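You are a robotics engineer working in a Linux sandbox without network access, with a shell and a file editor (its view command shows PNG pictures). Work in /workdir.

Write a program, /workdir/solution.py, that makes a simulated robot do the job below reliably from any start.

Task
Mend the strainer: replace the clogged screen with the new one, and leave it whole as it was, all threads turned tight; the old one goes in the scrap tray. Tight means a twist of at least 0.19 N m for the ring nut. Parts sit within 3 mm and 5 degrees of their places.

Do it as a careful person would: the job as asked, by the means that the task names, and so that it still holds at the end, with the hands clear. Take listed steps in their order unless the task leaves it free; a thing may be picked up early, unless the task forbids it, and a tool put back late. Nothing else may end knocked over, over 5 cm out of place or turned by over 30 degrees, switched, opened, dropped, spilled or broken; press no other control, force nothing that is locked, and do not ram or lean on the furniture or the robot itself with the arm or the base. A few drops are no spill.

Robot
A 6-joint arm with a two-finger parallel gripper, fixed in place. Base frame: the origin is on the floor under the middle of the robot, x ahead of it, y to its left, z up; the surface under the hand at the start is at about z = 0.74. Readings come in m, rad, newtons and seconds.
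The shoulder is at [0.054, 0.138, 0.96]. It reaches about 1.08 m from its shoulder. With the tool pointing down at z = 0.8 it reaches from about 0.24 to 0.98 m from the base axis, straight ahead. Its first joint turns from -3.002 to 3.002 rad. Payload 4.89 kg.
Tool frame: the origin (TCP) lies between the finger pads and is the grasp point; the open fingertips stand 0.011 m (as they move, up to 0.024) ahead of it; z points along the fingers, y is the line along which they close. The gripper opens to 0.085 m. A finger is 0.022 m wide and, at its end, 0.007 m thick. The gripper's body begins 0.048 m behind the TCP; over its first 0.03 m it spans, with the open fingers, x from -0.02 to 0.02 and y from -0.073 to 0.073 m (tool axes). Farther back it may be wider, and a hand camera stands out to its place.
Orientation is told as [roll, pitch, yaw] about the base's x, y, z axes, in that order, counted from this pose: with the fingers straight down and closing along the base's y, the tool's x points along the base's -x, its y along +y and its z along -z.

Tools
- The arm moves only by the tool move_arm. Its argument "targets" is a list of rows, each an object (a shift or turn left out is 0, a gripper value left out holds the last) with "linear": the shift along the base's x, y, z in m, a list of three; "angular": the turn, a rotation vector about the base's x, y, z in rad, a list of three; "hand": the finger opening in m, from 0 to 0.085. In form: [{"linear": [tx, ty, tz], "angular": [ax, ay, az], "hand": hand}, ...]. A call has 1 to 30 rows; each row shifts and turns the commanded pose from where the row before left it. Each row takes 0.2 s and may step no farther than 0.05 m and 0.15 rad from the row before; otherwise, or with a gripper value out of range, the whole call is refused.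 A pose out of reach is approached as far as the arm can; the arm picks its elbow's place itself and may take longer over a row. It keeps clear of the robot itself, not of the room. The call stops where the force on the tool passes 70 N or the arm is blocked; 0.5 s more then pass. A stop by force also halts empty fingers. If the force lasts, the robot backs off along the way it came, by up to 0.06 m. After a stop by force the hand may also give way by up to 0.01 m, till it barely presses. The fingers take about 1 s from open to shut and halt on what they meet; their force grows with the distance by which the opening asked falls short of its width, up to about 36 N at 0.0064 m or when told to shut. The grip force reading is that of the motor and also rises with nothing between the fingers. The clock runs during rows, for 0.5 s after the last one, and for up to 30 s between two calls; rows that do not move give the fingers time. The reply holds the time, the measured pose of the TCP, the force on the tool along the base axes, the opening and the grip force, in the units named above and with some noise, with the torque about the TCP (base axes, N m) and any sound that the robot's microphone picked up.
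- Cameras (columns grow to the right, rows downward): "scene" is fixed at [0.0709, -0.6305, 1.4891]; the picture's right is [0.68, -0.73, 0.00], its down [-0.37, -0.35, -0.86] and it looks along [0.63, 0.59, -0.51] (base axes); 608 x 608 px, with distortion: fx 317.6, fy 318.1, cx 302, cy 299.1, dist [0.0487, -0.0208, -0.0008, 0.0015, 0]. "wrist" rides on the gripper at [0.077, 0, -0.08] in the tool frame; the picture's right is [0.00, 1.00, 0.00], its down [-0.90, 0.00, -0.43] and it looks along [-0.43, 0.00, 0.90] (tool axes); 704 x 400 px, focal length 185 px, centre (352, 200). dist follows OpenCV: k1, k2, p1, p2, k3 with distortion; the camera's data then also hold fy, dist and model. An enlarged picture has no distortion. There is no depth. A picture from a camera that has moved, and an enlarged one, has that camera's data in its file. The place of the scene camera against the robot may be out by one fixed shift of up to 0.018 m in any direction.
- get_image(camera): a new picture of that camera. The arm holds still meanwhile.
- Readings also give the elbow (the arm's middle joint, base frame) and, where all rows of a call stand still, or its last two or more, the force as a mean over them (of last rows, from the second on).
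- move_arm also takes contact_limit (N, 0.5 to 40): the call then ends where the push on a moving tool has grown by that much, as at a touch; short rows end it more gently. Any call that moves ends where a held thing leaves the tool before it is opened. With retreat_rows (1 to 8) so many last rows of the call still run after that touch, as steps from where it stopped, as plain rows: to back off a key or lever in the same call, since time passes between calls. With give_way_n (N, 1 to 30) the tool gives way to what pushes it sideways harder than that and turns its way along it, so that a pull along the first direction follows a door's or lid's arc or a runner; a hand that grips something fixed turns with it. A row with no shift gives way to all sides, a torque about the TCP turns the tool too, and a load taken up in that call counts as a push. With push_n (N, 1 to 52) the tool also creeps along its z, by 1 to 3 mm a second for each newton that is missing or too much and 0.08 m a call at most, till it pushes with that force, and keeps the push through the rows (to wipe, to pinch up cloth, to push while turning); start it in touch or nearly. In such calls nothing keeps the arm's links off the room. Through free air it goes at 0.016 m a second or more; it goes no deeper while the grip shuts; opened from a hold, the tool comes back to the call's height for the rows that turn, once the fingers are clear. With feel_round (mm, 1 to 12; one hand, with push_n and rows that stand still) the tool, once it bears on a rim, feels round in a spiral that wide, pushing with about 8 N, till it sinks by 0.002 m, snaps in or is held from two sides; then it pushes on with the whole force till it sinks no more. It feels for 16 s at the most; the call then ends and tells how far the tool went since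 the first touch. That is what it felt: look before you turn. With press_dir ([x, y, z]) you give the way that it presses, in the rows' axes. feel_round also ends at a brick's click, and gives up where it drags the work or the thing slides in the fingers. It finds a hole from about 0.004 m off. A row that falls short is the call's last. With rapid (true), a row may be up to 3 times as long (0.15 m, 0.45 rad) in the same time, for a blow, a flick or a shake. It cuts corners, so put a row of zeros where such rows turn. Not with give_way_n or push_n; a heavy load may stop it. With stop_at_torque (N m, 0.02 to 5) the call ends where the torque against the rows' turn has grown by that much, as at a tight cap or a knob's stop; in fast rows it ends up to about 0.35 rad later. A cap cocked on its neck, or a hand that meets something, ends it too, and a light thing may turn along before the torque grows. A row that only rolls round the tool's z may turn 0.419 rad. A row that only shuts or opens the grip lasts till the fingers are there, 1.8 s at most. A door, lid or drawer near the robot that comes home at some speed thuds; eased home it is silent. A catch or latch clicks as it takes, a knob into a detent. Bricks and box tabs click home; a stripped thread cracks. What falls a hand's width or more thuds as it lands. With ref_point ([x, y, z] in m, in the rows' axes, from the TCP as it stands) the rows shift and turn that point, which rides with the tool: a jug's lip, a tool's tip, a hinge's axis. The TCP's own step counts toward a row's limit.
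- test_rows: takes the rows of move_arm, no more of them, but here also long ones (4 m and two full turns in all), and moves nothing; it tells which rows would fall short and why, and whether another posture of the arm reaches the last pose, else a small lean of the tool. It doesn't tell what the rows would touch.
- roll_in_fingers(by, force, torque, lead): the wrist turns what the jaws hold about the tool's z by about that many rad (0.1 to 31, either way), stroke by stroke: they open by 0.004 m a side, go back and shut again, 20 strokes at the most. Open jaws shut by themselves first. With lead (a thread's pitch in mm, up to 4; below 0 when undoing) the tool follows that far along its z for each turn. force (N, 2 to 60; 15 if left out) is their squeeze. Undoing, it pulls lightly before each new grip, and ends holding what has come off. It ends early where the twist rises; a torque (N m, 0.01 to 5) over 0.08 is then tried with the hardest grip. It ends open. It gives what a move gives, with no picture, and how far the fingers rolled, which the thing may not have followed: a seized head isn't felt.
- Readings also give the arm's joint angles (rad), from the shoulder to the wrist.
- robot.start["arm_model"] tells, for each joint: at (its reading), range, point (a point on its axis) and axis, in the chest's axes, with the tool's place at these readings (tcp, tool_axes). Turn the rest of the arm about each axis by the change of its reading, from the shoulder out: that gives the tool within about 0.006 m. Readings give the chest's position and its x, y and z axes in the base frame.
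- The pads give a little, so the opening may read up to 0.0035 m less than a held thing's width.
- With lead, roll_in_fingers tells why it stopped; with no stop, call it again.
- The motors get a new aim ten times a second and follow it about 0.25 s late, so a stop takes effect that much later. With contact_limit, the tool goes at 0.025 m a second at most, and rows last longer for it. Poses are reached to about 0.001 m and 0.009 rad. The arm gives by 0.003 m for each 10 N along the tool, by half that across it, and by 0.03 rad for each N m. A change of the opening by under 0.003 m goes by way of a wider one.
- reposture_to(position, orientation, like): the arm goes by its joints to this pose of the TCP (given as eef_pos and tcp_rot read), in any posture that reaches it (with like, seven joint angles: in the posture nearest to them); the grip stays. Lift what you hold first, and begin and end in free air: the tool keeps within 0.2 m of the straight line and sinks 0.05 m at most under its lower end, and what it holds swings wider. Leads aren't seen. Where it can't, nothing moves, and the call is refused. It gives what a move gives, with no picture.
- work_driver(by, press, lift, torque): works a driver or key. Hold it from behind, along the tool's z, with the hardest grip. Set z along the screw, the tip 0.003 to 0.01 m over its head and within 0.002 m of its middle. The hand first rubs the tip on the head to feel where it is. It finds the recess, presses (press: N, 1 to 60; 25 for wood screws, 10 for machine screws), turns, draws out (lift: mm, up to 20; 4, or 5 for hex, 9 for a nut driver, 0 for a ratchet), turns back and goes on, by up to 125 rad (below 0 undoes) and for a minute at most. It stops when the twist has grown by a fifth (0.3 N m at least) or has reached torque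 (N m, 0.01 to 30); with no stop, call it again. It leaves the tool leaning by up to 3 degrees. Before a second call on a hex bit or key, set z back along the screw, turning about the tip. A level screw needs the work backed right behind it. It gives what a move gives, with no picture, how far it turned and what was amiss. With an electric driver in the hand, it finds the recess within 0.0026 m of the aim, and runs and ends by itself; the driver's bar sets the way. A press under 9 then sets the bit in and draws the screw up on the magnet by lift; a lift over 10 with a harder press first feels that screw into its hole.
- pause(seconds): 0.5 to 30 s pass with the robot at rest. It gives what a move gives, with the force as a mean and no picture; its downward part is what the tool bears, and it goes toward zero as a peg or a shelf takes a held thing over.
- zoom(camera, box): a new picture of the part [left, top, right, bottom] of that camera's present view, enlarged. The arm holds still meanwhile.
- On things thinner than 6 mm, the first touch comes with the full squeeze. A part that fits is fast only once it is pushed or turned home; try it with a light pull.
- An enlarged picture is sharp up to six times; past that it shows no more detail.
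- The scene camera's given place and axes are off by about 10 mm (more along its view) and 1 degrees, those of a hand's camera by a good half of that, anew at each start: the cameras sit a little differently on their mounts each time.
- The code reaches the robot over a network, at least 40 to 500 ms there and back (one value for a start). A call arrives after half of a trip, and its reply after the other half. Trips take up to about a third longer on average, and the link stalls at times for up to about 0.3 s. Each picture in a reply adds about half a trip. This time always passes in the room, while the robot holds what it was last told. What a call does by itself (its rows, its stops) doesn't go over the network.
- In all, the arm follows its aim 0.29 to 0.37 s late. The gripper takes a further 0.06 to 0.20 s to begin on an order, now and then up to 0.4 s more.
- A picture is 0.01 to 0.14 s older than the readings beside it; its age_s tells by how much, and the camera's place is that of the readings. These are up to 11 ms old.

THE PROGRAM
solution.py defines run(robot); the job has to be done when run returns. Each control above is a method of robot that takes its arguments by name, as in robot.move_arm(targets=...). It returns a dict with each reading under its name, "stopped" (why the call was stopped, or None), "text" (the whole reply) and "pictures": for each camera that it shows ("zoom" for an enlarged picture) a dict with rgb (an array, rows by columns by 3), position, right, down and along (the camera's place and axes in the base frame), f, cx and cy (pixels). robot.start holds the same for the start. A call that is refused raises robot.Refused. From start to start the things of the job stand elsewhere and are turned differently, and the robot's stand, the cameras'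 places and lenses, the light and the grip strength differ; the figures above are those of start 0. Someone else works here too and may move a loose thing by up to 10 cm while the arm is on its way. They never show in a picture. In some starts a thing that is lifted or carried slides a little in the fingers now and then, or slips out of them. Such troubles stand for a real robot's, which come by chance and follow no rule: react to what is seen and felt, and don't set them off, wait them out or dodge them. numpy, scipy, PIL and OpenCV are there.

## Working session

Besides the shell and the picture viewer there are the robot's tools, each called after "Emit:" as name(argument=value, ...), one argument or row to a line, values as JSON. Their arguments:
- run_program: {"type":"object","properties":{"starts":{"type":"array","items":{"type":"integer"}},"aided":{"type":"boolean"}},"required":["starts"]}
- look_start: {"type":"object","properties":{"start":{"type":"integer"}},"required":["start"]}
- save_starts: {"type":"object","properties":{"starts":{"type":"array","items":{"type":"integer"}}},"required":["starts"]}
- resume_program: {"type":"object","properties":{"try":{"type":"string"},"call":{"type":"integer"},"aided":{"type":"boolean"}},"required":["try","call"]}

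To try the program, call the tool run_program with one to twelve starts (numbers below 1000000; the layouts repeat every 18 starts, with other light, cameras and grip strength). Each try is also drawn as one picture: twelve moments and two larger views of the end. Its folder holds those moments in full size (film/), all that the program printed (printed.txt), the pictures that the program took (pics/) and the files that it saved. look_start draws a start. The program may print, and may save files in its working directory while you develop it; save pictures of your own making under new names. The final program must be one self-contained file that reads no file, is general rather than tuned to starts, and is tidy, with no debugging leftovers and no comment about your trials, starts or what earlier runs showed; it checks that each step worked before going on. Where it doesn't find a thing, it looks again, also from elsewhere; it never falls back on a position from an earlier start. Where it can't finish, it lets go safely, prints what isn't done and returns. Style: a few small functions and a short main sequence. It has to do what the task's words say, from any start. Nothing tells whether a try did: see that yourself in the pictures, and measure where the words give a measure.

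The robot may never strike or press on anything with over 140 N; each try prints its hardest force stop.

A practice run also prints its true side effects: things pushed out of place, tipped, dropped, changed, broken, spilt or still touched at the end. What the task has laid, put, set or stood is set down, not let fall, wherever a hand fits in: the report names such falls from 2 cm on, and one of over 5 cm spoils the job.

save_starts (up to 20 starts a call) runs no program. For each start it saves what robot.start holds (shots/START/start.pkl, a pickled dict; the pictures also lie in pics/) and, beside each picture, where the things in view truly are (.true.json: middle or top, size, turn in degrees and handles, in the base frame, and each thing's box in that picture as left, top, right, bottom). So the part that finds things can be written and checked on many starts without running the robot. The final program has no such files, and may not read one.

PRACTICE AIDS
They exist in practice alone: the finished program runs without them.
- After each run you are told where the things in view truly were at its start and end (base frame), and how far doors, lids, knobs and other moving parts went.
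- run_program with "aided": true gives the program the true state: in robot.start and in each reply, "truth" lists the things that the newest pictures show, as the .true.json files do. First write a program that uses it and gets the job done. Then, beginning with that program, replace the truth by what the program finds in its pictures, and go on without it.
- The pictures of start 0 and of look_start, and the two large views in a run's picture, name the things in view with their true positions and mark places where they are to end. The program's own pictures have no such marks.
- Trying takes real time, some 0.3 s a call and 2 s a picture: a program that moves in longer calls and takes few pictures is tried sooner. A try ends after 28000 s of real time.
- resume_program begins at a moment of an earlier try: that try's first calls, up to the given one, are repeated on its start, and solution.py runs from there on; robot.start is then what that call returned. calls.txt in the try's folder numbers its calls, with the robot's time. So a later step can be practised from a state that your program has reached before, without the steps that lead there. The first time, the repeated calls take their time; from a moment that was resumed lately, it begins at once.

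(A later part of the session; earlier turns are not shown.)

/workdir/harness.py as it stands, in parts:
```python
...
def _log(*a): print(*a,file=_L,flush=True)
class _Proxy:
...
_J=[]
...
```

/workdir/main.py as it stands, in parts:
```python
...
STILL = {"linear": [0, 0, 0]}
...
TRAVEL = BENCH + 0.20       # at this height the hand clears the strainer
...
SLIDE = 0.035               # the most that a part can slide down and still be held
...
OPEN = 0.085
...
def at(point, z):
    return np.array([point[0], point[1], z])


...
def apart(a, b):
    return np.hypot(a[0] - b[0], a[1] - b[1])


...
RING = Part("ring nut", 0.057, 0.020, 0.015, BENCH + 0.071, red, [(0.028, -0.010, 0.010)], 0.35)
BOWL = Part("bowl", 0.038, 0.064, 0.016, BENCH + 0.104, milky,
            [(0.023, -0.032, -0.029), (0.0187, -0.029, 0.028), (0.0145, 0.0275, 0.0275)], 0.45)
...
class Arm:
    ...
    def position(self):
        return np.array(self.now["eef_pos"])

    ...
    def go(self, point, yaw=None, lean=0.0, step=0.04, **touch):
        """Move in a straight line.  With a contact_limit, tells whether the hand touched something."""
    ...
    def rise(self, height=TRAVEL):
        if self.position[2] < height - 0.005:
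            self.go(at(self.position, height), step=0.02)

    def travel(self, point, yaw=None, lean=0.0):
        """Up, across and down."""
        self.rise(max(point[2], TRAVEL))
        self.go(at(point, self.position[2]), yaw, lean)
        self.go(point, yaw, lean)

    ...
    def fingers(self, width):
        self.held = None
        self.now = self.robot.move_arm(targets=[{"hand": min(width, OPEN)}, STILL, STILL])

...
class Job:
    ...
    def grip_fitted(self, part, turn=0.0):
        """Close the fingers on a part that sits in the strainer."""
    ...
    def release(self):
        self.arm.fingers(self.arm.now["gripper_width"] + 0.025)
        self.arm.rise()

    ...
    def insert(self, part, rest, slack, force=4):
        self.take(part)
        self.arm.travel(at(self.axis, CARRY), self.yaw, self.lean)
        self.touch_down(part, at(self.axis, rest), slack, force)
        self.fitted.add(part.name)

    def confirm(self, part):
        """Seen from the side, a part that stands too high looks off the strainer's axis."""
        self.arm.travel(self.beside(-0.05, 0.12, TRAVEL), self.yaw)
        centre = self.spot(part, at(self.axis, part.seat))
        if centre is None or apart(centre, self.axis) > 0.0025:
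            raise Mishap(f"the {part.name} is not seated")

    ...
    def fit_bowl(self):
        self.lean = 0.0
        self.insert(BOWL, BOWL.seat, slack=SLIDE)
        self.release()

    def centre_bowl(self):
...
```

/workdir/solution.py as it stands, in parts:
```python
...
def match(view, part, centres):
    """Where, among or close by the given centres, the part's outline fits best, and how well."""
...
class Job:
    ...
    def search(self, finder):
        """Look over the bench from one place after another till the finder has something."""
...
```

```bash
cd /workdir; grep -h "bowl placed" runs/037*/log.txt runs/040*/log.txt | tr '\n' ';' | sed 's/!! bowl placed//g;s/ring//g'; cp main.py main_v3.py; python3 - <<'EOF'
s=open('main.py').read()
a='''        self.insert(BOWL, BOWL.seat, slack=SLIDE)
        self.release()
'''
assert s.count(a)==1
s=s.replace(a,a+"        self.confirm(BOWL)\n")
open('main.py','w').write(s)
EOF
cat > inj4.py <<'EOF'

# ===== twist against angle at the end =====
_run2=run
def _tru(name): return [t for t in _P.get_image(camera='wrist')['truth'] if t['name']==name][0]
def run(robot):
    _run2(robot)
    job=_J[0]; arm=job.arm; job.lean=0
    arm.travel(at(job.axis,TRAVEL),job.yaw); t=_tru('ring nut'); y=t['yaw']
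    job.grip_fitted(RING,np.radians((y+15-np.degrees(job.yaw)+15)%30-15)); o=[]
    for i in range(7):
        r=robot.move_arm(targets=[dict(angular=[0,0,0.03]),STILL,STILL]); o.append('%.2f'%(-r['moment'][2]))
    print('end yaw',y,'z',t['centre'][2],'undo',*o)
    arm.now=r; arm.fingers(OPEN); arm.rise()
EOF
cat main.py harness.py inj4.py > solution.py
```

```text
 [0.28, -0.08] -46.0  ; [0.26, -0.12] -44.0  ; [0.23, -0.41] -45.0  ; [0.08, 0.13] -44.0  ; [-1.37, -1.85] -46.0  ; [0.3, -0.83] -45.0  ; [1.03, 1.12] -44.0  ; [-1.18, -0.63] -45.0  ; [-0.26, -0.53] -44.0  ; [-0.59, -0.71] -45.0  ; [0.2, -0.08] -44.0  ; [1.32, 1.28] -45.0  ; [0.28, -0.26] -44.0  ; [0.53, -0.56] -45.0  ; [0.85, -0.08] -45.0  ; [0.38, 0.8] -75.0  ;
```

Emit:
run_program(
  starts=[100,103,111,59,60,61,62,63,64,65,66,58],
  aided=true,
)

```text
start 100: the program crashed; ended at 960 s after 520 calls; force stops 0; side effects: filter bowl is still touched; picture: runs/048_start100/film.png
truly, at the start (base frame, m): new screen middle [0.396, 0.519, 0.776], turned 46.0 degrees; strainer bowl middle [0.557, 0.557, 0.844], turned -45.0 degrees; ring nut middle [0.557, 0.557, 0.811], turned -45.0 degrees; clogged screen middle [0.557, 0.557, 0.832], turned -45.0 degrees; scrap tray top [0.762, 0.281, 0.744], turned -45.0 degrees
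truly, at the end (base frame, m): new screen middle [0.557, 0.556, 0.832], turned 46.0 degrees; strainer bowl middle [0.556, 0.555, 0.845], turned -45.0 degrees; ring nut middle [0.477, 0.42, 0.75], turned -46.0 degrees; clogged screen middle [0.761, 0.278, 0.78], turned -45.0 degrees; scrap tray top [0.762, 0.281, 0.744], turned -45.0 degrees; leaflet middle [0.59, 0.77, 0.873], turned -40.0 degrees; scrap tray middle [0.762, 0.281, 0.755], turned -45.0 degrees
fit the bowl: the bowl is not seated
fit the bowl: the bowl is not seated
fit the bowl: the bowl is not seated
fit the bowl: the bowl is not seated
fit the bowl: the bowl is not seated
fit the bowl: the bowl is not seated
Not done: fit the bowl; screw the ring nut on; tighten the ring nut; draw the hand back
Traceback (most recent call last):
  File "solution.py", line 686, in run
    job.grip_fitted(RING,np.radians((y+15-np.degrees(job.yaw)+15)%30-15)); o=[]
    ~~~~~~~~~~~~~~~^^^^^^^^^^^^^^^^^^^^^^^^^^^^^^^^^^^^^^^^^^^^^^^^^^^^^^
  File "solution.py", line 443, in grip_fitted
    arm.grip(part)
    ~~~~~~~~^^^^^^
  File "solution.py", line 333, in grip
    raise Mishap(f"the fingers did not close on the {part.name}")
<run_path>.Mishap: the fingers did not close on the ring nut

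start 103: the program crashed; ended at 965 s after 514 calls; force stops 0; side effects: none; picture: runs/048_start103/film.png
truly, at the start (base frame, m): new screen middle [0.711, 0.459, 0.776], turned -19.0 degrees; strainer bowl middle [0.699, 0.557, 0.844], turned -45.0 degrees; ring nut middle [0.699, 0.557, 0.811], turned -45.0 degrees; clogged screen middle [0.699, 0.557, 0.832], turned -45.0 degrees; scrap tray top [0.904, 0.281, 0.744], turned -45.0 degrees
truly, at the end (base frame, m): new screen middle [0.699, 0.557, 0.832], turned -18.0 degrees; strainer bowl middle [0.699, 0.559, 0.844], turned -44.0 degrees; ring nut middle [0.593, 0.418, 0.75], turned -45.0 degrees; clogged screen middle [0.902, 0.277, 0.78], turned -45.0 degrees; scrap tray top [0.904, 0.281, 0.744], turned -45.0 degrees; leaflet middle [0.876, 0.636, 0.873], turned -46.0 degrees; scrap tray middle [0.904, 0.281, 0.755], turned -45.0 degrees
fit the bowl: the bowl is not seated
fit the bowl: the bowl is not seated
fit the bowl: the bowl is not seated
fit the bowl: the bowl is not seated
fit the bowl: the bowl is not seated
fit the bowl: the bowl is not seated
Not done: fit the bowl; screw the ring nut on; tighten the ring nut; draw the hand back
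Traceback (most recent call last):
  File "solution.py", line 686, in run
    job.grip_fitted(RING,np.radians((y+15-np.degrees(job.yaw)+15)%30-15)); o=[]
    ~~~~~~~~~~~~~~~^^^^^^^^^^^^^^^^^^^^^^^^^^^^^^^^^^^^^^^^^^^^^^^^^^^^^^
  File "solution.py", line 443, in grip_fitted
    arm.grip(part)
    ~~~~~~~~^^^^^^
  File "solution.py", line 333, in grip
    raise Mishap(f"the fingers did not close on the {part.name}")
<run_path>.Mishap: the fingers did not close on the ring nut

start 111: the program ran to its end; ended at 1198 s after 515 calls; force stops 0; side effects: none; picture: runs/048_start111/film.png
truly, at the start (base frame, m): new screen middle [0.327, 0.75, 0.776], turned 33.0 degrees; strainer bowl middle [0.592, 0.663, 0.844], turned -45.0 degrees; ring nut middle [0.592, 0.663, 0.811], turned -45.0 degrees; clogged screen middle [0.592, 0.663, 0.832], turned -45.0 degrees; scrap tray top [0.798, 0.388, 0.744], turned -45.0 degrees
truly, at the end (base frame, m): new screen middle [0.593, 0.664, 0.832], turned 32.0 degrees; strainer bowl middle [0.593, 0.664, 0.844], turned -45.0 degrees; ring nut middle [0.592, 0.663, 0.811], turned -36.0 degrees; clogged screen middle [0.795, 0.386, 0.78], turned -44.0 degrees; scrap tray top [0.798, 0.388, 0.744], turned -45.0 degrees; leaflet middle [0.861, 0.748, 0.873], turned -53.0 degrees; scrap tray middle [0.798, 0.388, 0.755], turned -45.0 degrees
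The strainer is mended.
end yaw -48.0 z 0.811 undo 0.34 0.36 0.35 0.34 0.33 0.30 0.02

start 59: the program ran to its end; ended at 979 s after 477 calls; force stops 0; side effects: none; picture: runs/048_start59/film.png
truly, at the start (base frame, m): new screen middle [0.525, 0.646, 0.776], turned -80.0 degrees; strainer bowl middle [0.628, 0.628, 0.844], turned -45.0 degrees; ring nut middle [0.628, 0.628, 0.811], turned -45.0 degrees; clogged screen middle [0.628, 0.628, 0.832], turned -45.0 degrees; scrap tray top [0.833, 0.352, 0.744], turned -45.0 degrees
truly, at the end (base frame, m): new screen middle [0.629, 0.628, 0.832], turned -81.0 degrees; strainer bowl middle [0.628, 0.628, 0.844], turned -45.0 degrees; ring nut middle [0.628, 0.628, 0.811], turned -36.0 degrees; clogged screen middle [0.832, 0.35, 0.78], turned -44.0 degrees; scrap tray top [0.833, 0.352, 0.744], turned -45.0 degrees; leaflet middle [0.886, 0.807, 0.873], turned -47.0 degrees; scrap tray middle [0.833, 0.352, 0.755], turned -45.0 degrees
The strainer is mended.
end yaw -47.0 z 0.811 undo 0.32 0.34 0.37 0.35 0.32 0.31 0.27

start 60: the program ran to its end; ended at 967 s after 471 calls; force stops 0; side effects: none; picture: runs/048_start60/film.png
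truly, at the start (base frame, m): new screen middle [0.555, 0.683, 0.776], turned 163.0 degrees; strainer bowl middle [0.522, 0.593, 0.844], turned -45.0 degrees; ring nut middle [0.522, 0.593, 0.811], turned -45.0 degrees; clogged screen middle [0.522, 0.593, 0.832], turned -45.0 degrees; scrap tray top [0.727, 0.317, 0.744], turned -45.0 degrees; scrap tray middle [0.727, 0.317, 0.755], turned -45.0 degrees
truly, at the end (base frame, m): new screen middle [0.521, 0.592, 0.832], turned 163.0 degrees; strainer bowl middle [0.522, 0.593, 0.844], turned -46.0 degrees; ring nut middle [0.522, 0.593, 0.811], turned -35.0 degrees; clogged screen middle [0.726, 0.314, 0.78], turned -42.0 degrees; scrap tray top [0.727, 0.317, 0.744], turned -45.0 degrees; leaflet middle [0.782, 0.704, 0.873], turned -55.0 degrees; scrap tray middle [0.727, 0.317, 0.755], turned -45.0 degrees
The strainer is mended.
end yaw -47.0 z 0.811 undo 0.36 0.34 0.38 0.33 0.33 0.06 0.05

start 61: the program ran to its end; ended at 1030 s after 515 calls; force stops 0; side effects: none; picture: runs/048_start61/film.png
truly, at the start (base frame, m): new screen middle [0.328, 0.677, 0.776], turned 161.0 degrees; strainer bowl middle [0.557, 0.557, 0.844], turned -45.0 degrees; ring nut middle [0.557, 0.557, 0.811], turned -45.0 degrees; clogged screen middle [0.557, 0.557, 0.832], turned -45.0 degrees; scrap tray top [0.762, 0.281, 0.744], turned -45.0 degrees; scrap tray middle [0.762, 0.281, 0.755], turned -45.0 degrees
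truly, at the end (base frame, m): new screen middle [0.558, 0.558, 0.832], turned 161.0 degrees; strainer bowl middle [0.557, 0.557, 0.844], turned -45.0 degrees; ring nut middle [0.557, 0.557, 0.811], turned -34.0 degrees; clogged screen middle [0.76, 0.278, 0.78], turned -45.0 degrees; scrap tray top [0.762, 0.281, 0.744], turned -45.0 degrees; leaflet middle [0.722, 0.774, 0.873], turned -40.0 degrees; scrap tray middle [0.762, 0.281, 0.755], turned -45.0 degrees
The strainer is mended.
end yaw -45.0 z 0.811 undo 0.33 0.33 0.34 0.26 0.31 0.26 0.25

start 62: the program ran to its end; ended at 1038 s after 472 calls; force stops 0; side effects: none; picture: runs/048_start62/film.png
truly, at the start (base frame, m): new screen middle [0.577, 0.386, 0.776], turned -136.0 degrees; strainer bowl middle [0.699, 0.557, 0.844], turned -45.0 degrees; ring nut middle [0.699, 0.557, 0.811], turned -45.0 degrees; clogged screen middle [0.699, 0.557, 0.832], turned -45.0 degrees; scrap tray top [0.904, 0.281, 0.744], turned -45.0 degrees
truly, at the end (base frame, m): new screen middle [0.699, 0.558, 0.832], turned -135.0 degrees; strainer bowl middle [0.699, 0.557, 0.844], turned -45.0 degrees; ring nut middle [0.699, 0.557, 0.811], turned -35.0 degrees; clogged screen middle [0.901, 0.277, 0.78], turned -45.0 degrees; scrap tray top [0.904, 0.281, 0.744], turned -45.0 degrees; leaflet middle [0.953, 0.638, 0.873], turned -57.0 degrees; scrap tray middle [0.904, 0.281, 0.755], turned -45.0 degrees
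The strainer is mended.
end yaw -46.0 z 0.811 undo 0.33 0.30 0.34 0.35 0.30 0.32 0.32

start 63: the program ran to its end; ended at 1094 s after 518 calls; force stops 0; side effects: none; picture: runs/048_start63/film.png
truly, at the start (base frame, m): new screen middle [0.503, 0.649, 0.776], turned -26.0 degrees; strainer bowl middle [0.557, 0.699, 0.844], turned -45.0 degrees; ring nut middle [0.557, 0.699, 0.811], turned -45.0 degrees; clogged screen middle [0.557, 0.699, 0.832], turned -45.0 degrees; scrap tray top [0.762, 0.423, 0.744], turned -45.0 degrees
truly, at the end (base frame, m): new screen middle [0.558, 0.699, 0.832], turned -25.0 degrees; strainer bowl middle [0.557, 0.699, 0.844], turned -45.0 degrees; ring nut middle [0.557, 0.699, 0.811], turned -43.0 degrees; clogged screen middle [0.761, 0.421, 0.78], turned -45.0 degrees; scrap tray top [0.762, 0.423, 0.744], turned -45.0 degrees; leaflet middle [0.629, 0.925, 0.873], turned -34.0 degrees; scrap tray middle [0.762, 0.423, 0.755], turned -45.0 degrees
The strainer is mended.
end yaw -54.0 z 0.811 undo 0.39 0.35 0.36 0.31 0.30 0.29 0.23

start 64: the program crashed; ended at 967 s after 517 calls; force stops 0; side effects: none; picture: runs/048_start64/film.png
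truly, at the start (base frame, m): new screen middle [0.396, 0.519, 0.776], turned 46.0 degrees; strainer bowl middle [0.557, 0.557, 0.844], turned -45.0 degrees; ring nut middle [0.557, 0.557, 0.811], turned -45.0 degrees; clogged screen middle [0.557, 0.557, 0.832], turned -45.0 degrees; scrap tray top [0.762, 0.281, 0.744], turned -45.0 degrees
truly, at the end (base frame, m): new screen middle [0.557, 0.557, 0.832], turned 47.0 degrees; strainer bowl middle [0.556, 0.555, 0.844], turned -45.0 degrees; ring nut middle [0.475, 0.419, 0.75], turned -45.0 degrees; clogged screen middle [0.76, 0.281, 0.78], turned -45.0 degrees; scrap tray top [0.762, 0.281, 0.744], turned -45.0 degrees; leaflet middle [0.59, 0.77, 0.873], turned -40.0 degrees; scrap tray middle [0.762, 0.281, 0.755], turned -45.0 degrees
fit the bowl: the bowl is not seated
fit the bowl: the bowl is not seated
fit the bowl: the bowl is not seated
fit the bowl: the bowl is not seated
fit the bowl: the bowl is not seated
fit the bowl: the bowl is not seated
Not done: fit the bowl; screw the ring nut on; tighten the ring nut; draw the hand back
Traceback (most recent call last):
  File "solution.py", line 686, in run
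    job.grip_fitted(RING,np.radians((y+15-np.degrees(job.yaw)+15)%30-15)); o=[]
    ~~~~~~~~~~~~~~~^^^^^^^^^^^^^^^^^^^^^^^^^^^^^^^^^^^^^^^^^^^^^^^^^^^^^^
  File "solution.py", line 443, in grip_fitted
    arm.grip(part)
    ~~~~~~~~^^^^^^
  File "solution.py", line 333, in grip
    raise Mishap(f"the fingers did not close on the {part.name}")
<run_path>.Mishap: the fingers did not close on the ring nut

start 65: the program ran to its end; ended at 1142 s after 549 calls; force stops 0; side effects: none; picture: runs/048_start65/film.png
truly, at the start (base frame, m): new screen middle [0.735, 0.668, 0.776], turned 178.0 degrees; strainer bowl middle [0.663, 0.593, 0.844], turned -45.0 degrees; ring nut middle [0.663, 0.593, 0.811], turned -45.0 degrees; clogged screen middle [0.663, 0.593, 0.832], turned -45.0 degrees; scrap tray top [0.868, 0.317, 0.744], turned -45.0 degrees
truly, at the end (base frame, m): new screen middle [0.663, 0.593, 0.832], turned 179.0 degrees; strainer bowl middle [0.663, 0.593, 0.844], turned -45.0 degrees; ring nut middle [0.663, 0.593, 0.811], turned -35.0 degrees; clogged screen middle [0.866, 0.315, 0.78], turned -45.0 degrees; scrap tray top [0.868, 0.317, 0.744], turned -45.0 degrees; leaflet middle [0.859, 0.809, 0.873], turned -49.0 degrees; scrap tray middle [0.868, 0.317, 0.755], turned -45.0 degrees
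fit the bowl: the bowl is not seated
The strainer is mended.
end yaw -46.0 z 0.811 undo 0.32 0.35 0.33 0.30 0.27 0.28 0.27

start 66: the program crashed; ended at 1069 s after 594 calls; force stops 0; side effects: none; picture: runs/048_start66/film.png
truly, at the start (base frame, m): new screen middle [0.955, 0.145, 0.776], turned -153.0 degrees; strainer bowl middle [0.888, 0.1, 0.844], turned -90.0 degrees; ring nut middle [0.888, 0.1, 0.811], turned -90.0 degrees; clogged screen middle [0.888, 0.1, 0.832], turned -90.0 degrees; scrap tray top [0.838, -0.24, 0.744], turned -90.0 degrees
truly, at the end (base frame, m): new screen middle [0.888, 0.1, 0.832], turned -153.0 degrees; strainer bowl middle [0.887, 0.099, 0.844], turned -92.0 degrees; ring nut middle [0.732, 0.061, 0.75], turned -91.0 degrees; clogged screen middle [0.832, -0.24, 0.78], turned -90.0 degrees; scrap tray top [0.838, -0.24, 0.744], turned -90.0 degrees; leaflet middle [1.139, 0.005, 0.873], turned -74.0 degrees; scrap tray middle [0.838, -0.24, 0.755], turned -90.0 degrees
take the bowl off: the bowl has left the fingers
fit the bowl: the bowl is not seated
fit the bowl: the bowl is not seated
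fit the bowl: the bowl is not seated
fit the bowl: the bowl is not seated
fit the bowl: the bowl is not seated
fit the bowl: the bowl is not seated
Not done: fit the bowl; screw the ring nut on; tighten the ring nut; draw the hand back
Traceback (most recent call last):
  File "solution.py", line 686, in run
    job.grip_fitted(RING,np.radians((y+15-np.degrees(job.yaw)+15)%30-15)); o=[]
    ~~~~~~~~~~~~~~~^^^^^^^^^^^^^^^^^^^^^^^^^^^^^^^^^^^^^^^^^^^^^^^^^^^^^^
  File "solution.py", line 443, in grip_fitted
    arm.grip(part)
    ~~~~~~~~^^^^^^
  File "solution.py", line 333, in grip
    raise Mishap(f"the fingers did not close on the {part.name}")
<run_path>.Mishap: the fingers did not close on the ring nut

start 58: the program crashed; ended at 968 s after 530 calls; force stops 0; side effects: none; picture: runs/048_start58/film.png
truly, at the start (base frame, m): new screen middle [0.399, 0.459, 0.776], turned -89.0 degrees; strainer bowl middle [0.451, 0.593, 0.844], turned -45.0 degrees; ring nut middle [0.451, 0.593, 0.811], turned -45.0 degrees; clogged screen middle [0.451, 0.593, 0.832], turned -45.0 degrees; scrap tray top [0.656, 0.317, 0.744], turned -45.0 degrees; scrap tray middle [0.656, 0.317, 0.755], turned -45.0 degrees
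truly, at the end (base frame, m): new screen middle [0.451, 0.593, 0.832], turned -89.0 degrees; strainer bowl middle [0.452, 0.595, 0.844], turned -45.0 degrees; ring nut middle [0.282, 0.455, 0.75], turned -45.0 degrees; clogged screen middle [0.656, 0.314, 0.78], turned -45.0 degrees; scrap tray top [0.656, 0.317, 0.744], turned -45.0 degrees; leaflet middle [0.519, 0.818, 0.873], turned -31.0 degrees; scrap tray middle [0.656, 0.317, 0.755], turned -45.0 degrees
fit the bowl: the bowl is not seated
fit the bowl: the bowl is not seated
fit the bowl: the bowl is not seated
fit the bowl: the bowl is not seated
fit the bowl: the bowl is not seated
fit the bowl: the bowl is not seated
Not done: fit the bowl; screw the ring nut on; tighten the ring nut; draw the hand back
Traceback (most recent call last):
  File "solution.py", line 686, in run
    job.grip_fitted(RING,np.radians((y+15-np.degrees(job.yaw)+15)%30-15)); o=[]
    ~~~~~~~~~~~~~~~^^^^^^^^^^^^^^^^^^^^^^^^^^^^^^^^^^^^^^^^^^^^^^^^^^^^^^
  File "solution.py", line 443, in grip_fitted
    arm.grip(part)
    ~~~~~~~~^^^^^^
  File "solution.py", line 333, in grip
    raise Mishap(f"the fingers did not close on the {part.name}")
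<run_path>.Mishap: the fingers did not close on the ring nut
```

```bash
cd /workdir; cp main_v3.py solution.py; cat > ana3.py <<'EOF'
import glob,sys,re
for d in sorted(sum((glob.glob(f'runs/{a}_start*') for a in sys.argv[1:]),[])):
    L=open(d+'/log.txt').read().split('\n'); o=[]
    for i,l in enumerate(L):
        if re.match(r'> \d+ confirm',l):
            m=[x for x in L[i:i+6] if 'match' in x]
            if m:
                q=re.search(r'match \d+ (.*?) \d+ ([-\d.]+) (.*)',m[0]); o.append(q.group(1)[:4]+' '+q.group(2)+' '+re.sub(r'array|[\[\]() ]','',q.group(3)))
        m=re.search(r'inhand (.*?) \[(.*?)\] (\S+)',l)
        if m:
            v=[float(x) for x in m.group(2).split()]
            if max(map(abs,v))>2.5: o.append('SLID %s %s'%(m.group(1),v))
        if l.startswith('!!'): o.append(l)
    print(d[5:],' | '.join(o))
EOF
python3 ana3.py 048
```

```text
048_start100 new  0.82 -0.5,0.5,0.,0 | SLID bowl [-1.4, -2.7, -7.9] | bowl 0.48 -5.9,-1.2,-0.,0 | !! 292 confirm the bowl is not seated | bowl 0.48 -6.,-1.2,-0.,0 | !! 332 confirm the bowl is not seated | SLID bowl [-1.8, -3.3, 0.3] | bowl 0.48 -5.8,-1.3,-0.,0 | !! 376 confirm the bowl is not seated | SLID bowl [-1.5, -3.5, -0.2] | bowl 0.48 -6.1,-0.7,-0.,0 | !! 417 confirm the bowl is not seated | bowl 0.48 -5.4,-0.8,-0.,0 | !! 460 confirm the bowl is not seated | bowl 0.48 -6.2,-1.1,-0.,0 | !! 501 confirm the bowl is not seated
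048_start103 SLID ring nut [-0.5, 0.0, -6.3] | SLID bowl [0.4, 0.2, -19.9] | SLID new screen [0.3, 0.2, -3.0] | new  0.81 -1.4,-0.8,0.,0 | bowl 0.45 -8.2,-2.5,-0.,0 | !! 280 confirm the bowl is not seated | bowl 0.40 -7.9,-3.5,-0.,0 | !! 321 confirm the bowl is not seated | bowl 0.40 -2.5,-0.5,-0.,0 | !! 365 confirm the bowl is not seated | bowl 0.40 -2.7,-0.1,0.,0 | !! 406 confirm the bowl is not seated | bowl 0.38 -2.7,-0.3,-0.,0 | !! 446 confirm the bowl is not seated | bowl 0.39 -2.4,-0.3,-0.,0 | !! 489 confirm the bowl is not seated
048_start111 new  0.86 -0.8,0.,0.,0 | bowl 0.89 0.,0.9,-0.,0 | ring 0.62 0.3,0.6,-0.,0
048_start58 new  0.83 0.1,0.7,0.,0 | bowl 0.56 -7.,-2.5,0.,0 | !! 306 confirm the bowl is not seated | bowl 0.51 -7.7,-3.1,-0.,0 | !! 345 confirm the bowl is not seated | bowl 0.49 -7.6,-2.5,-0.,0 | !! 389 confirm the bowl is not seated | bowl 0.48 -5.2,-2.1,-0.,0 | !! 433 confirm the bowl is not seated | SLID bowl [1.0, 1.8, -9.6] | bowl 0.49 -8.9,-2.8,0.,0 | !! 471 confirm the bowl is not seated | bowl 0.48 -8.,-2.6,-0.,0 | !! 510 confirm the bowl is not seated
048_start59 new  0.84 -0.5,-0.1,0.,0 | bowl 0.69 -0.9,0.2,-0.,0 | ring 0.62 0.4,-0.1,-0.,0
048_start60 SLID clogged screen [-0.1, 0.3, -6.2] | new  0.76 -0.6,-0.1,0.,0 | bowl 0.60 -0.9,0.3,-0.,0 | SLID ring nut [0.9, 0.6, -8.6] | ring 0.66 -0.1,-0.5,0.,0
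048_start61 new  0.81 -0.6,-0.5,0.,0 | bowl 0.70 -2.1,-0.2,-0.,0 | ring 0.60 0.6,-0.1,0.,0
048_start62 new  0.83 -0.4,-0.9,0.,0 | bowl 0.88 0.5,-1.,-0.,0 | ring 0.63 -0.5,-0.3,-0.,0
048_start63 SLID ring nut [-0.4, -0.1, 5.9] | SLID bowl [-0.3, 0.3, -3.3] | new  0.76 -0.5,-0.9,0.,0 | bowl 0.57 -1.9,-1.4,-0.,0 | ring 0.62 0.3,-1.5,-0.,0
048_start64 new  0.83 -1.2,-0.9,0.,0 | bowl 0.39 -6.8,-2.6,-0.,0 | !! 285 confirm the bowl is not seated | bowl 0.41 -6.6,-2.4,-0.,0 | !! 326 confirm the bowl is not seated | bowl 0.40 -6.7,-2.,-0.,0 | !! 366 confirm the bowl is not seated | bowl 0.40 -3.5,-0.6,-0.,0 | !! 407 confirm the bowl is not seated | bowl 0.42 -6.3,-1.8,-0.,0 | !! 447 confirm the bowl is not seated | bowl 0.40 -6.2,-1.4,-0.,0 | !! 496 confirm the bowl is not seated
048_start65 new  0.85 -1.,-0.1,0.,0 | bowl 0.69 -2.2,0.1,0.,0 | !! 306 confirm the bowl is not seated | bowl 0.71 -2.3,0.2,0.,0 | ring 0.65 0.,0.1,0.,0
048_start66 SLID ring nut [0.4, -0.2, -5.3] | !! 136 set_down the bowl has left the fingers | SLID bowl [0.0, 0.0, -9.2] | new  0.74 -1.6,0.4,0.,0 | SLID bowl [-1.1, -0.5, -8.0] | bowl 0.71 -2.2,0.8,0.,0 | !! 363 confirm the bowl is not seated | bowl 0.69 -1.7,1.4,-0.,0 | !! 407 confirm the bowl is not seated | bowl 0.70 -2.6,1.5,-0.,0 | !! 452 confirm the bowl is not seated | bowl 0.71 -1.7,0.6,-0.,0 | !! 492 confirm the bowl is not seated | bowl 0.71 -2.6,1.3,-0.,0 | !! 532 confirm the bowl is not seated | bowl 0.72 -2.2,0.8,-0.,0 | !! 573 confirm the bowl is not seated
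```

```bash
cd /workdir; cp main_v3.py main.py; grep -v "stages\|lineup" runs/048_start66/log.txt | cut -c1-170 | sed -n '/take_out bowl/,/take_out clogged/p' | head -50; sed -n 128,140p runs/048_start66/calls.txt; python3 - <<'EOF'
import glob,re,collections
R=collections.OrderedDict()
for d in sorted(glob.glob('runs/*_start*')):
    try: L=open(d+'/log.txt').read()
    except: continue
    m=re.findall(r'inhand (.*?) \[(.*?)\]',L)
    if not m: continue
    z=[(a[:3],float(b.split()[2])) for a,b in m]
    R.setdefault(d[5:8],[]).append(d[14:]+(''.join('(%s%.0f)'%x for x in z if x[1]<-2)))
for k,v in R.items(): print(k,*v)
EOF
```

```text
> 117 take_out bowl
122 move_arm 301.8 [0.7133, 0.0566, 1.0603] [0.004, -0.154, 0.236] [0.6, -0.3, 0.2] 0.0735  []
132 move_arm 319.6 [0.8879, 0.0996, 0.8596] [-0.002, 0.003, 0.242] [-0.2, 0.7, 0.7] 0.0364  []
> 133 set_down bowl [0.7 0.2 0.7]
136 move_arm 334.1 [0.7027, 0.1969, 0.8279] [0.002, -0.003, 0.234] [-0.1, 0.1, -0.4] 0.0001 stopped in row 29: the force on the tool changed by as much as was ask []
!! 136 set_down the bowl has left the fingers
> 136 let_go
137 move_arm 335.8 [0.7029, 0.1964, 0.8285] [0.004, -0.003, 0.234] [-0.2, -1.0, 3.2] 0.0253  []
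> 138 pick_up bowl
139 move_arm 343.4 [0.703, 0.1966, 0.9379] [0.002, -0.003, 0.234] [-0.2, -0.5, 0.3] 0.0735  []
> 139 seek bowl
   match 143 bowl 72729 0.76 (array([-0.3, -0.9,  0. ]), 0)
   match 145 bowl 121 0.89 (array([0. , 0.3, 0. ]), 0)
   match 149 bowl 441 0.84 (array([-0.7,  0. ,  0. ]), 0)
   match 165 bowl 9 0.05 (array([56.9, 73.5, -0. ]), 0)
166 move_arm 384.1 [0.7065, 0.205, 0.8394] [0.0, 0.002, 0.234] [0.0, -0.1, 0.1] 0.0735  []
> 166 seek bowl
   match 170 bowl 72715 0.72 (array([ 0.4, -0.6, -0. ]), 0)
   match 172 bowl 121 0.83 (array([ 0.8,  0.2, -0. ]), 0)
   match 176 bowl 441 0.84 (array([ 0. ,  0.6, -0. ]), 0)
   match 192 bowl 9 0.88 (array([ 0.1,  0.3, -0. ]), 0)
   match 201 bowl 9 0.85 (array([ 0.7,  0.5, -0. ]), 0)
202 move_arm 438.5 [0.6484, 0.1253, 0.7861] [0.002, 0.0, 0.241] [-0.6, 0.1, -0.5] 0.0365  []
> 204 set_down bowl [0.6 0.1 0.7]
> 207 touch_down bowl [0.6 0.1 0.8] 0.035
   inhand bowl [ 0.   0.  -9.2] 0
212 move_arm 462.6 [0.6489, 0.1256, 0.7969] [0.0, 0.0, 0.241] [0.0, -0.3, 0.5] 0.036 stopped in row 4: the force on the tool changed by as much as was aske []
213 move_arm 464.3 [0.6489, 0.1256, 0.7969] [0.002, 0.0, 0.241] [-0.4, 0.5, 0.0] 0.0612  []
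> 218 take_out clogged screen
> 365 take_out bowl
370 move_arm 711.9 [0.7133, 0.0573, 1.0591] [0.005, -0.15, 0.241] [-0.1, 0.3, -0.1] 0.0735  []
384 move_arm 735.6 [0.8887, 0.0996, 0.8609] [0.004, 0.0, 0.241] [-0.6, 0.1, 0.5] 0.0361  []
> 387 touch_down bowl [0.9 0.1 0.8] 0.035 4
   inhand bowl [-1.7 -0.8 -0.5] 0
401 move_arm 766.2 [0.888, 0.1, 0.8609] [-0.003, -0.004, 0.232] [0.9, -0.5, 0.4] 0.0361 stopped in row 5: the force on the tool changed by as much as was aske []
402 move_arm 767.9 [0.8888, 0.0994, 0.8609] [-0.007, 0.004, 0.232] [0.0, -0.2, -0.2] 0.0616  []
> 403 confirm bowl
   match 407 bowl 121 0.69 (array([-1.7,  1.4, -0. ]), 0)
!! 407 confirm the bowl is not seated
> 407 let_go
408 move_arm 774.5 [0.8117, 0.2044, 0.9402] [0.005, 0.0, 0.241] [0.2, 0.0, -0.2] 0.0853  []
> 409 insert bowl 0.844
> 409 take_out bowl
414 move_arm 782.2 [0.7138, 0.0577, 1.0603] [-0.002, -0.152, 0.235] [-1.2, 0.4, -0.2] 0.073  []
429 move_arm 807.0 [0.8883, 0.0999, 0.8606] [-0.002, 0.0, 0.243] [-0.2, 0.2, -0.1] 0.0362  []
> 432 touch_down bowl [0.9 0.1 0.8] 0.035 4
   inhand bowl [-2.2 -1.1 -1.1] 0
446 move_arm 837.1 [0.8885, 0.1001, 0.8606] [-0.002, 0.0, 0.234] [-0.5, -0.2, -0.3] 0.0362 stopped in row 6: the force on the tool changed by as much as was aske []
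447 move_arm 838.8 [0.8885, 0.1001, 0.8606] [-0.002, 0.0, 0.234] [-0.3, 1.1, 0.2] 0.0614  []
> 448 confirm bowl
128 312.0 s move_arm
129 313.9 s move_arm
130 315.6 s move_arm
131 317.5 s move_arm
132 319.6 s move_arm
133 324.6 s move_arm
134 326.7 s move_arm
135 327.8 s move_arm
136 334.1 s move_arm
137 335.8 s move_arm
138 341.3 s move_arm
139 343.4 s move_arm
140 345.7 s move_arm
014 0 11 12 17
015 2 21 22(rin-3) 23 24(rin-4) 25(bow-5) 26(rin-2) 28(rin-3) 31 32(rin-4) 33(rin-2)
017 27 34 35 37(rin-3) 38(rin-2) 39(rin-4) 40 41(rin-4) 42(rin-3) 43(rin-2) 44(rin-2) 45
018 46 47(bow-5)(bow-5) 49 50 51 52 53 54(rin-2)
019 50 51 55 56 57 58
037 34 38(clo-3) 42 50 51 55(bow-6) 56(bow-9)(bow-4) 58
040 37 39 40 46 50(clo-2)(bow-3) 52 53 58(bow-14)(bow-20)
048 100(bow-8) 103(rin-6)(bow-20)(new-3) 111 58(bow-10) 59 60(clo-6)(rin-9) 61 62 63(bow-3) 64 65 66(rin-5)(bow-9)(bow-8)
```

```bash
cd /workdir; python3 - <<'EOF'
s=open('runs/019_start58/solution.py').read().split('# ===== dev')[0]
open('/tmp/old.py','w').write(s)
EOF
diff /tmp/old.py main_v2.py | head -120; for d in runs/048_start{100,103,58,60,63,66,111,59,61,62,64,65}; do echo -n "$d "; python3 - $d <<'EOF'
import sys,re
L=open(sys.argv[1]+'/log.txt').read()
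print([ (a[:3],float(b.split()[2])) for a,b in re.findall(r'inhand (.*?) \[(.*?)\]',L)])
EOF
done
```

```text
21c21,22
< TWIST = 0.3                 # N m; the ring nut is tight from 0.19 on
---
> TWIST = 0.45                # N m; the ring nut is tight from 0.19 on
> FLATS = np.pi / 12          # turned this far from across the pipe, the pads lie flat on nut and bowl
27c28
< GRIP_TURNS = [0, 0, 0.7, -0.7, 0, 1.3]   # of the hand, in one attempt at a step after another
---
> GRIP_TURNS = np.radians([0, 0, 30, -30, 0, 60])     # in one attempt at a step after another
132c133
<     count, labels, stats, _ = cv2.connectedComponentsWithStats(mask.astype(np.uint8))
---
>     _, labels, stats, _ = cv2.connectedComponentsWithStats(mask.astype(np.uint8))
312a314,323
>     def line_up(self, point):
>         """Centre the pads on the point.  The joints stick in tiny moves, so each one takes a run-up."""
>         for _ in range(10):
>             across = Rotation.from_euler("xyz", self.attitude).apply([0, 1, 0])
>             miss = (point - self.position) @ across
>             if abs(miss) < 0.0002:
>                 return
>             out, back = ({"linear": (way * across).tolist()} for way in (0.003, 0.6 * miss - 0.003))
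>             self.now = self.robot.move_arm(targets=[out, STILL, back, STILL])
> 
394c405,406
<         self.axis, self.yaw = need(self.search(find_strainer), "strainer")
---
>         self.axis, across = need(self.search(find_strainer), "strainer")
>         self.yaw = across + FLATS
401a414,421
>     def feel_axis(self):
>         """Closing on the fixed ring nut draws the hand onto its axis, one direction at a time."""
>         for turn in (-np.pi / 2, 0):
>             self.grip_fitted(RING, turn)
>             across = heading(self.yaw + turn + np.pi / 2)
>             self.axis = self.axis + (self.arm.position - self.axis) @ across * across
>             self.release()
> 
415a436
>         arm.line_up(at(self.axis, part.seat - part.height / 2))
523c544
<         for turn in (np.pi / 2, 0):
---
>         for turn in (-np.pi / 2, 0):
527,536c548,549
<     def tighten(self):
<         arm = self.arm
<         arm.fingers(OPEN)
<         for height, angle in ((THREAD, 2 * np.pi * THREAD * 1000 / PITCH_MM), (0, 4), (0, 4), (0, 4)):
<             arm.go(at(self.axis, LOWEST + 0.001 + height), step=0.002, contact_limit=4)
<             if "rose to the torque" in arm.roll(angle, torque=TWIST):
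<                 return arm.fingers(OPEN)
<         raise Mishap("the ring nut did not come tight")
< 
<     def fit_ring(self):
---
>     def start_ring(self):
>         """Put the ring nut over the bowl and run it down till it is nearly home."""
541c554,570
<         self.tighten()
---
>         self.arm.fingers(OPEN)
>         self.arm.go(at(self.axis, LOWEST + THREAD + 0.001), step=0.002, contact_limit=4)
>         self.arm.roll(2 * np.pi * THREAD * 1000 / PITCH_MM - 1, torque=TWIST)
>         self.arm.fingers(OPEN)
> 
>     def tighten(self):
>         """The ring nut is tight once it has stood up to the twist twice running."""
>         self.centre_bowl()
>         self.grip_fitted(RING)
>         stops = []
>         while stops[-2:] != [True, True]:
>             if len(stops) == 6:
>                 raise Mishap("the ring nut did not come tight")
>             self.arm.fingers(OPEN)
>             self.arm.go(at(self.axis, LOWEST + 0.001), step=0.002, contact_limit=4)
>             stops.append("rose to the torque" in self.arm.roll(4, torque=TWIST))
>         self.arm.fingers(OPEN)
571a601
>              ("feel for the strainer's axis", job.feel_axis),
577c607,608
<              ("screw the ring nut on tight", job.fit_ring),
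---
>              ("screw the ring nut on", job.start_ring),
>              ("tighten the ring nut", job.tighten),
582d612
< 
runs/048_start100 [('rin', -0.4), ('bow', -0.2), ('clo', 1.1), ('new', -1.0), ('bow', -7.9), ('bow', 1.1), ('bow', 0.3), ('bow', -0.2), ('bow', 1.1), ('bow', -0.4)]
runs/048_start103 [('rin', -6.3), ('bow', -19.9), ('clo', -0.4), ('new', -3.0), ('bow', -0.2), ('bow', -0.2), ('bow', -0.1), ('bow', 0.6), ('bow', 1.0), ('bow', -0.7)]
runs/048_start58 [('rin', 0.8), ('bow', -0.1), ('clo', -0.4), ('new', 0.6), ('bow', -0.1), ('bow', -0.1), ('bow', 1.3), ('bow', -0.2), ('bow', -9.6), ('bow', 0.1)]
runs/048_start60 [('rin', 0.7), ('bow', -0.3), ('clo', -6.2), ('new', 0.1), ('bow', 1.2), ('rin', -8.6)]
runs/048_start63 [('rin', 5.9), ('bow', -3.3), ('clo', 0.4), ('new', -1.5), ('bow', -0.2), ('rin', 0.4)]
runs/048_start66 [('rin', -5.3), ('bow', -9.2), ('clo', 0.3), ('new', -1.4), ('bow', -8.0), ('bow', -0.5), ('bow', -1.1), ('bow', -0.3), ('bow', 0.4), ('bow', -0.5)]
runs/048_start111 [('rin', 1.4), ('bow', 1.4), ('clo', 0.7), ('new', -1.2), ('bow', 0.4), ('rin', 0.5)]
runs/048_start59 [('rin', 0.4), ('bow', 0.4), ('clo', -0.7), ('new', 0.2), ('bow', -0.5), ('rin', -0.8)]
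runs/048_start61 [('rin', 0.7), ('bow', -0.8), ('clo', -0.8), ('new', -0.7), ('bow', 0.8), ('rin', -0.8)]
runs/048_start62 [('rin', -1.1), ('bow', 0.1), ('clo', -0.7), ('new', -0.5), ('bow', -0.7), ('rin', -0.1)]
runs/048_start64 [('rin', 0.8), ('bow', 1.0), ('clo', -0.6), ('new', -0.5), ('bow', -1.1), ('bow', 0.8), ('bow', -0.6), ('bow', 0.3), ('bow', 0.2), ('bow', -0.3)]
runs/048_start65 [('rin', 1.2), ('bow', 0.0), ('clo', 0.3), ('new', -0.4), ('bow', -0.1), ('bow', -1.4), ('rin', 0.2)]
```

```bash
cd /workdir; python3 - <<'EOF'
s=open('main.py').read()
a='''        self.go(at(point, self.position[2]), yaw, lean)
'''
assert s.count(a)==1
s=s.replace(a,'''        self.go(at(point, self.position[2]), yaw, lean, step=0.015 if self.held else 0.04)
''')
open('main.py','w').write(s)
EOF
cat > inj5.py <<'EOF'

# ===== forced slip-outs =====
import random as _rn
_run2=run; _D=dict(n=0,left=None,done=0,held=None); _PLAN=None
def _state(name):
    r=_P.get_image(camera='wrist'); r2=_P.get_image(camera='scene')
    t=_T.get({'bowl':'strainer bowl'}.get(name,name)); return t and (t.get('centre'),t.get('tilt'))
_ga=_Proxy.__getattr__
def _ga2(s,name):
    fn=_ga(s,name)
    if name!='move_arm': return fn
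    def call(**kw):
        arm=_J[0].arm if _J else None; held=arm and arm.held
        rows=kw['targets']
        if held and not _D['held']:
            _D['n']+=1; _D['left']=_rn.uniform(0.02,0.55) if _rn.random()<0.5 and _D['done']<3 else None
        _D['held']=held
        if held and _D['left'] is not None:
            for i,row in enumerate(rows[:-3]):
                _D['left']-=np.linalg.norm(row.get('linear',[0,0,0]))
                if _D['left']<0:
                    p=arm.position+sum(np.array(r['linear']) for r in rows[:i+1])
                    rows=[dict(r) for r in rows]; rows[i]['hand']=held.width+0.008; rows[min(i+4,len(rows)-1)]['hand']=0
                    rows=(rows+[STILL]*3)[:30]
                    _D['left']=None; _D['done']+=1
                    r=fn(**dict(kw,targets=rows)); _log('!! DROP',held.name,'at',p.round(3).tolist(),'axis dist %.3f'%apart(p,_J[0].axis),'->',_state(held.name)); return r
        return fn(**kw)
    return call
_Proxy.__getattr__=_ga2
EOF
cat main.py harness.py inj5.py > solution.py
```

```text
(no output)
```

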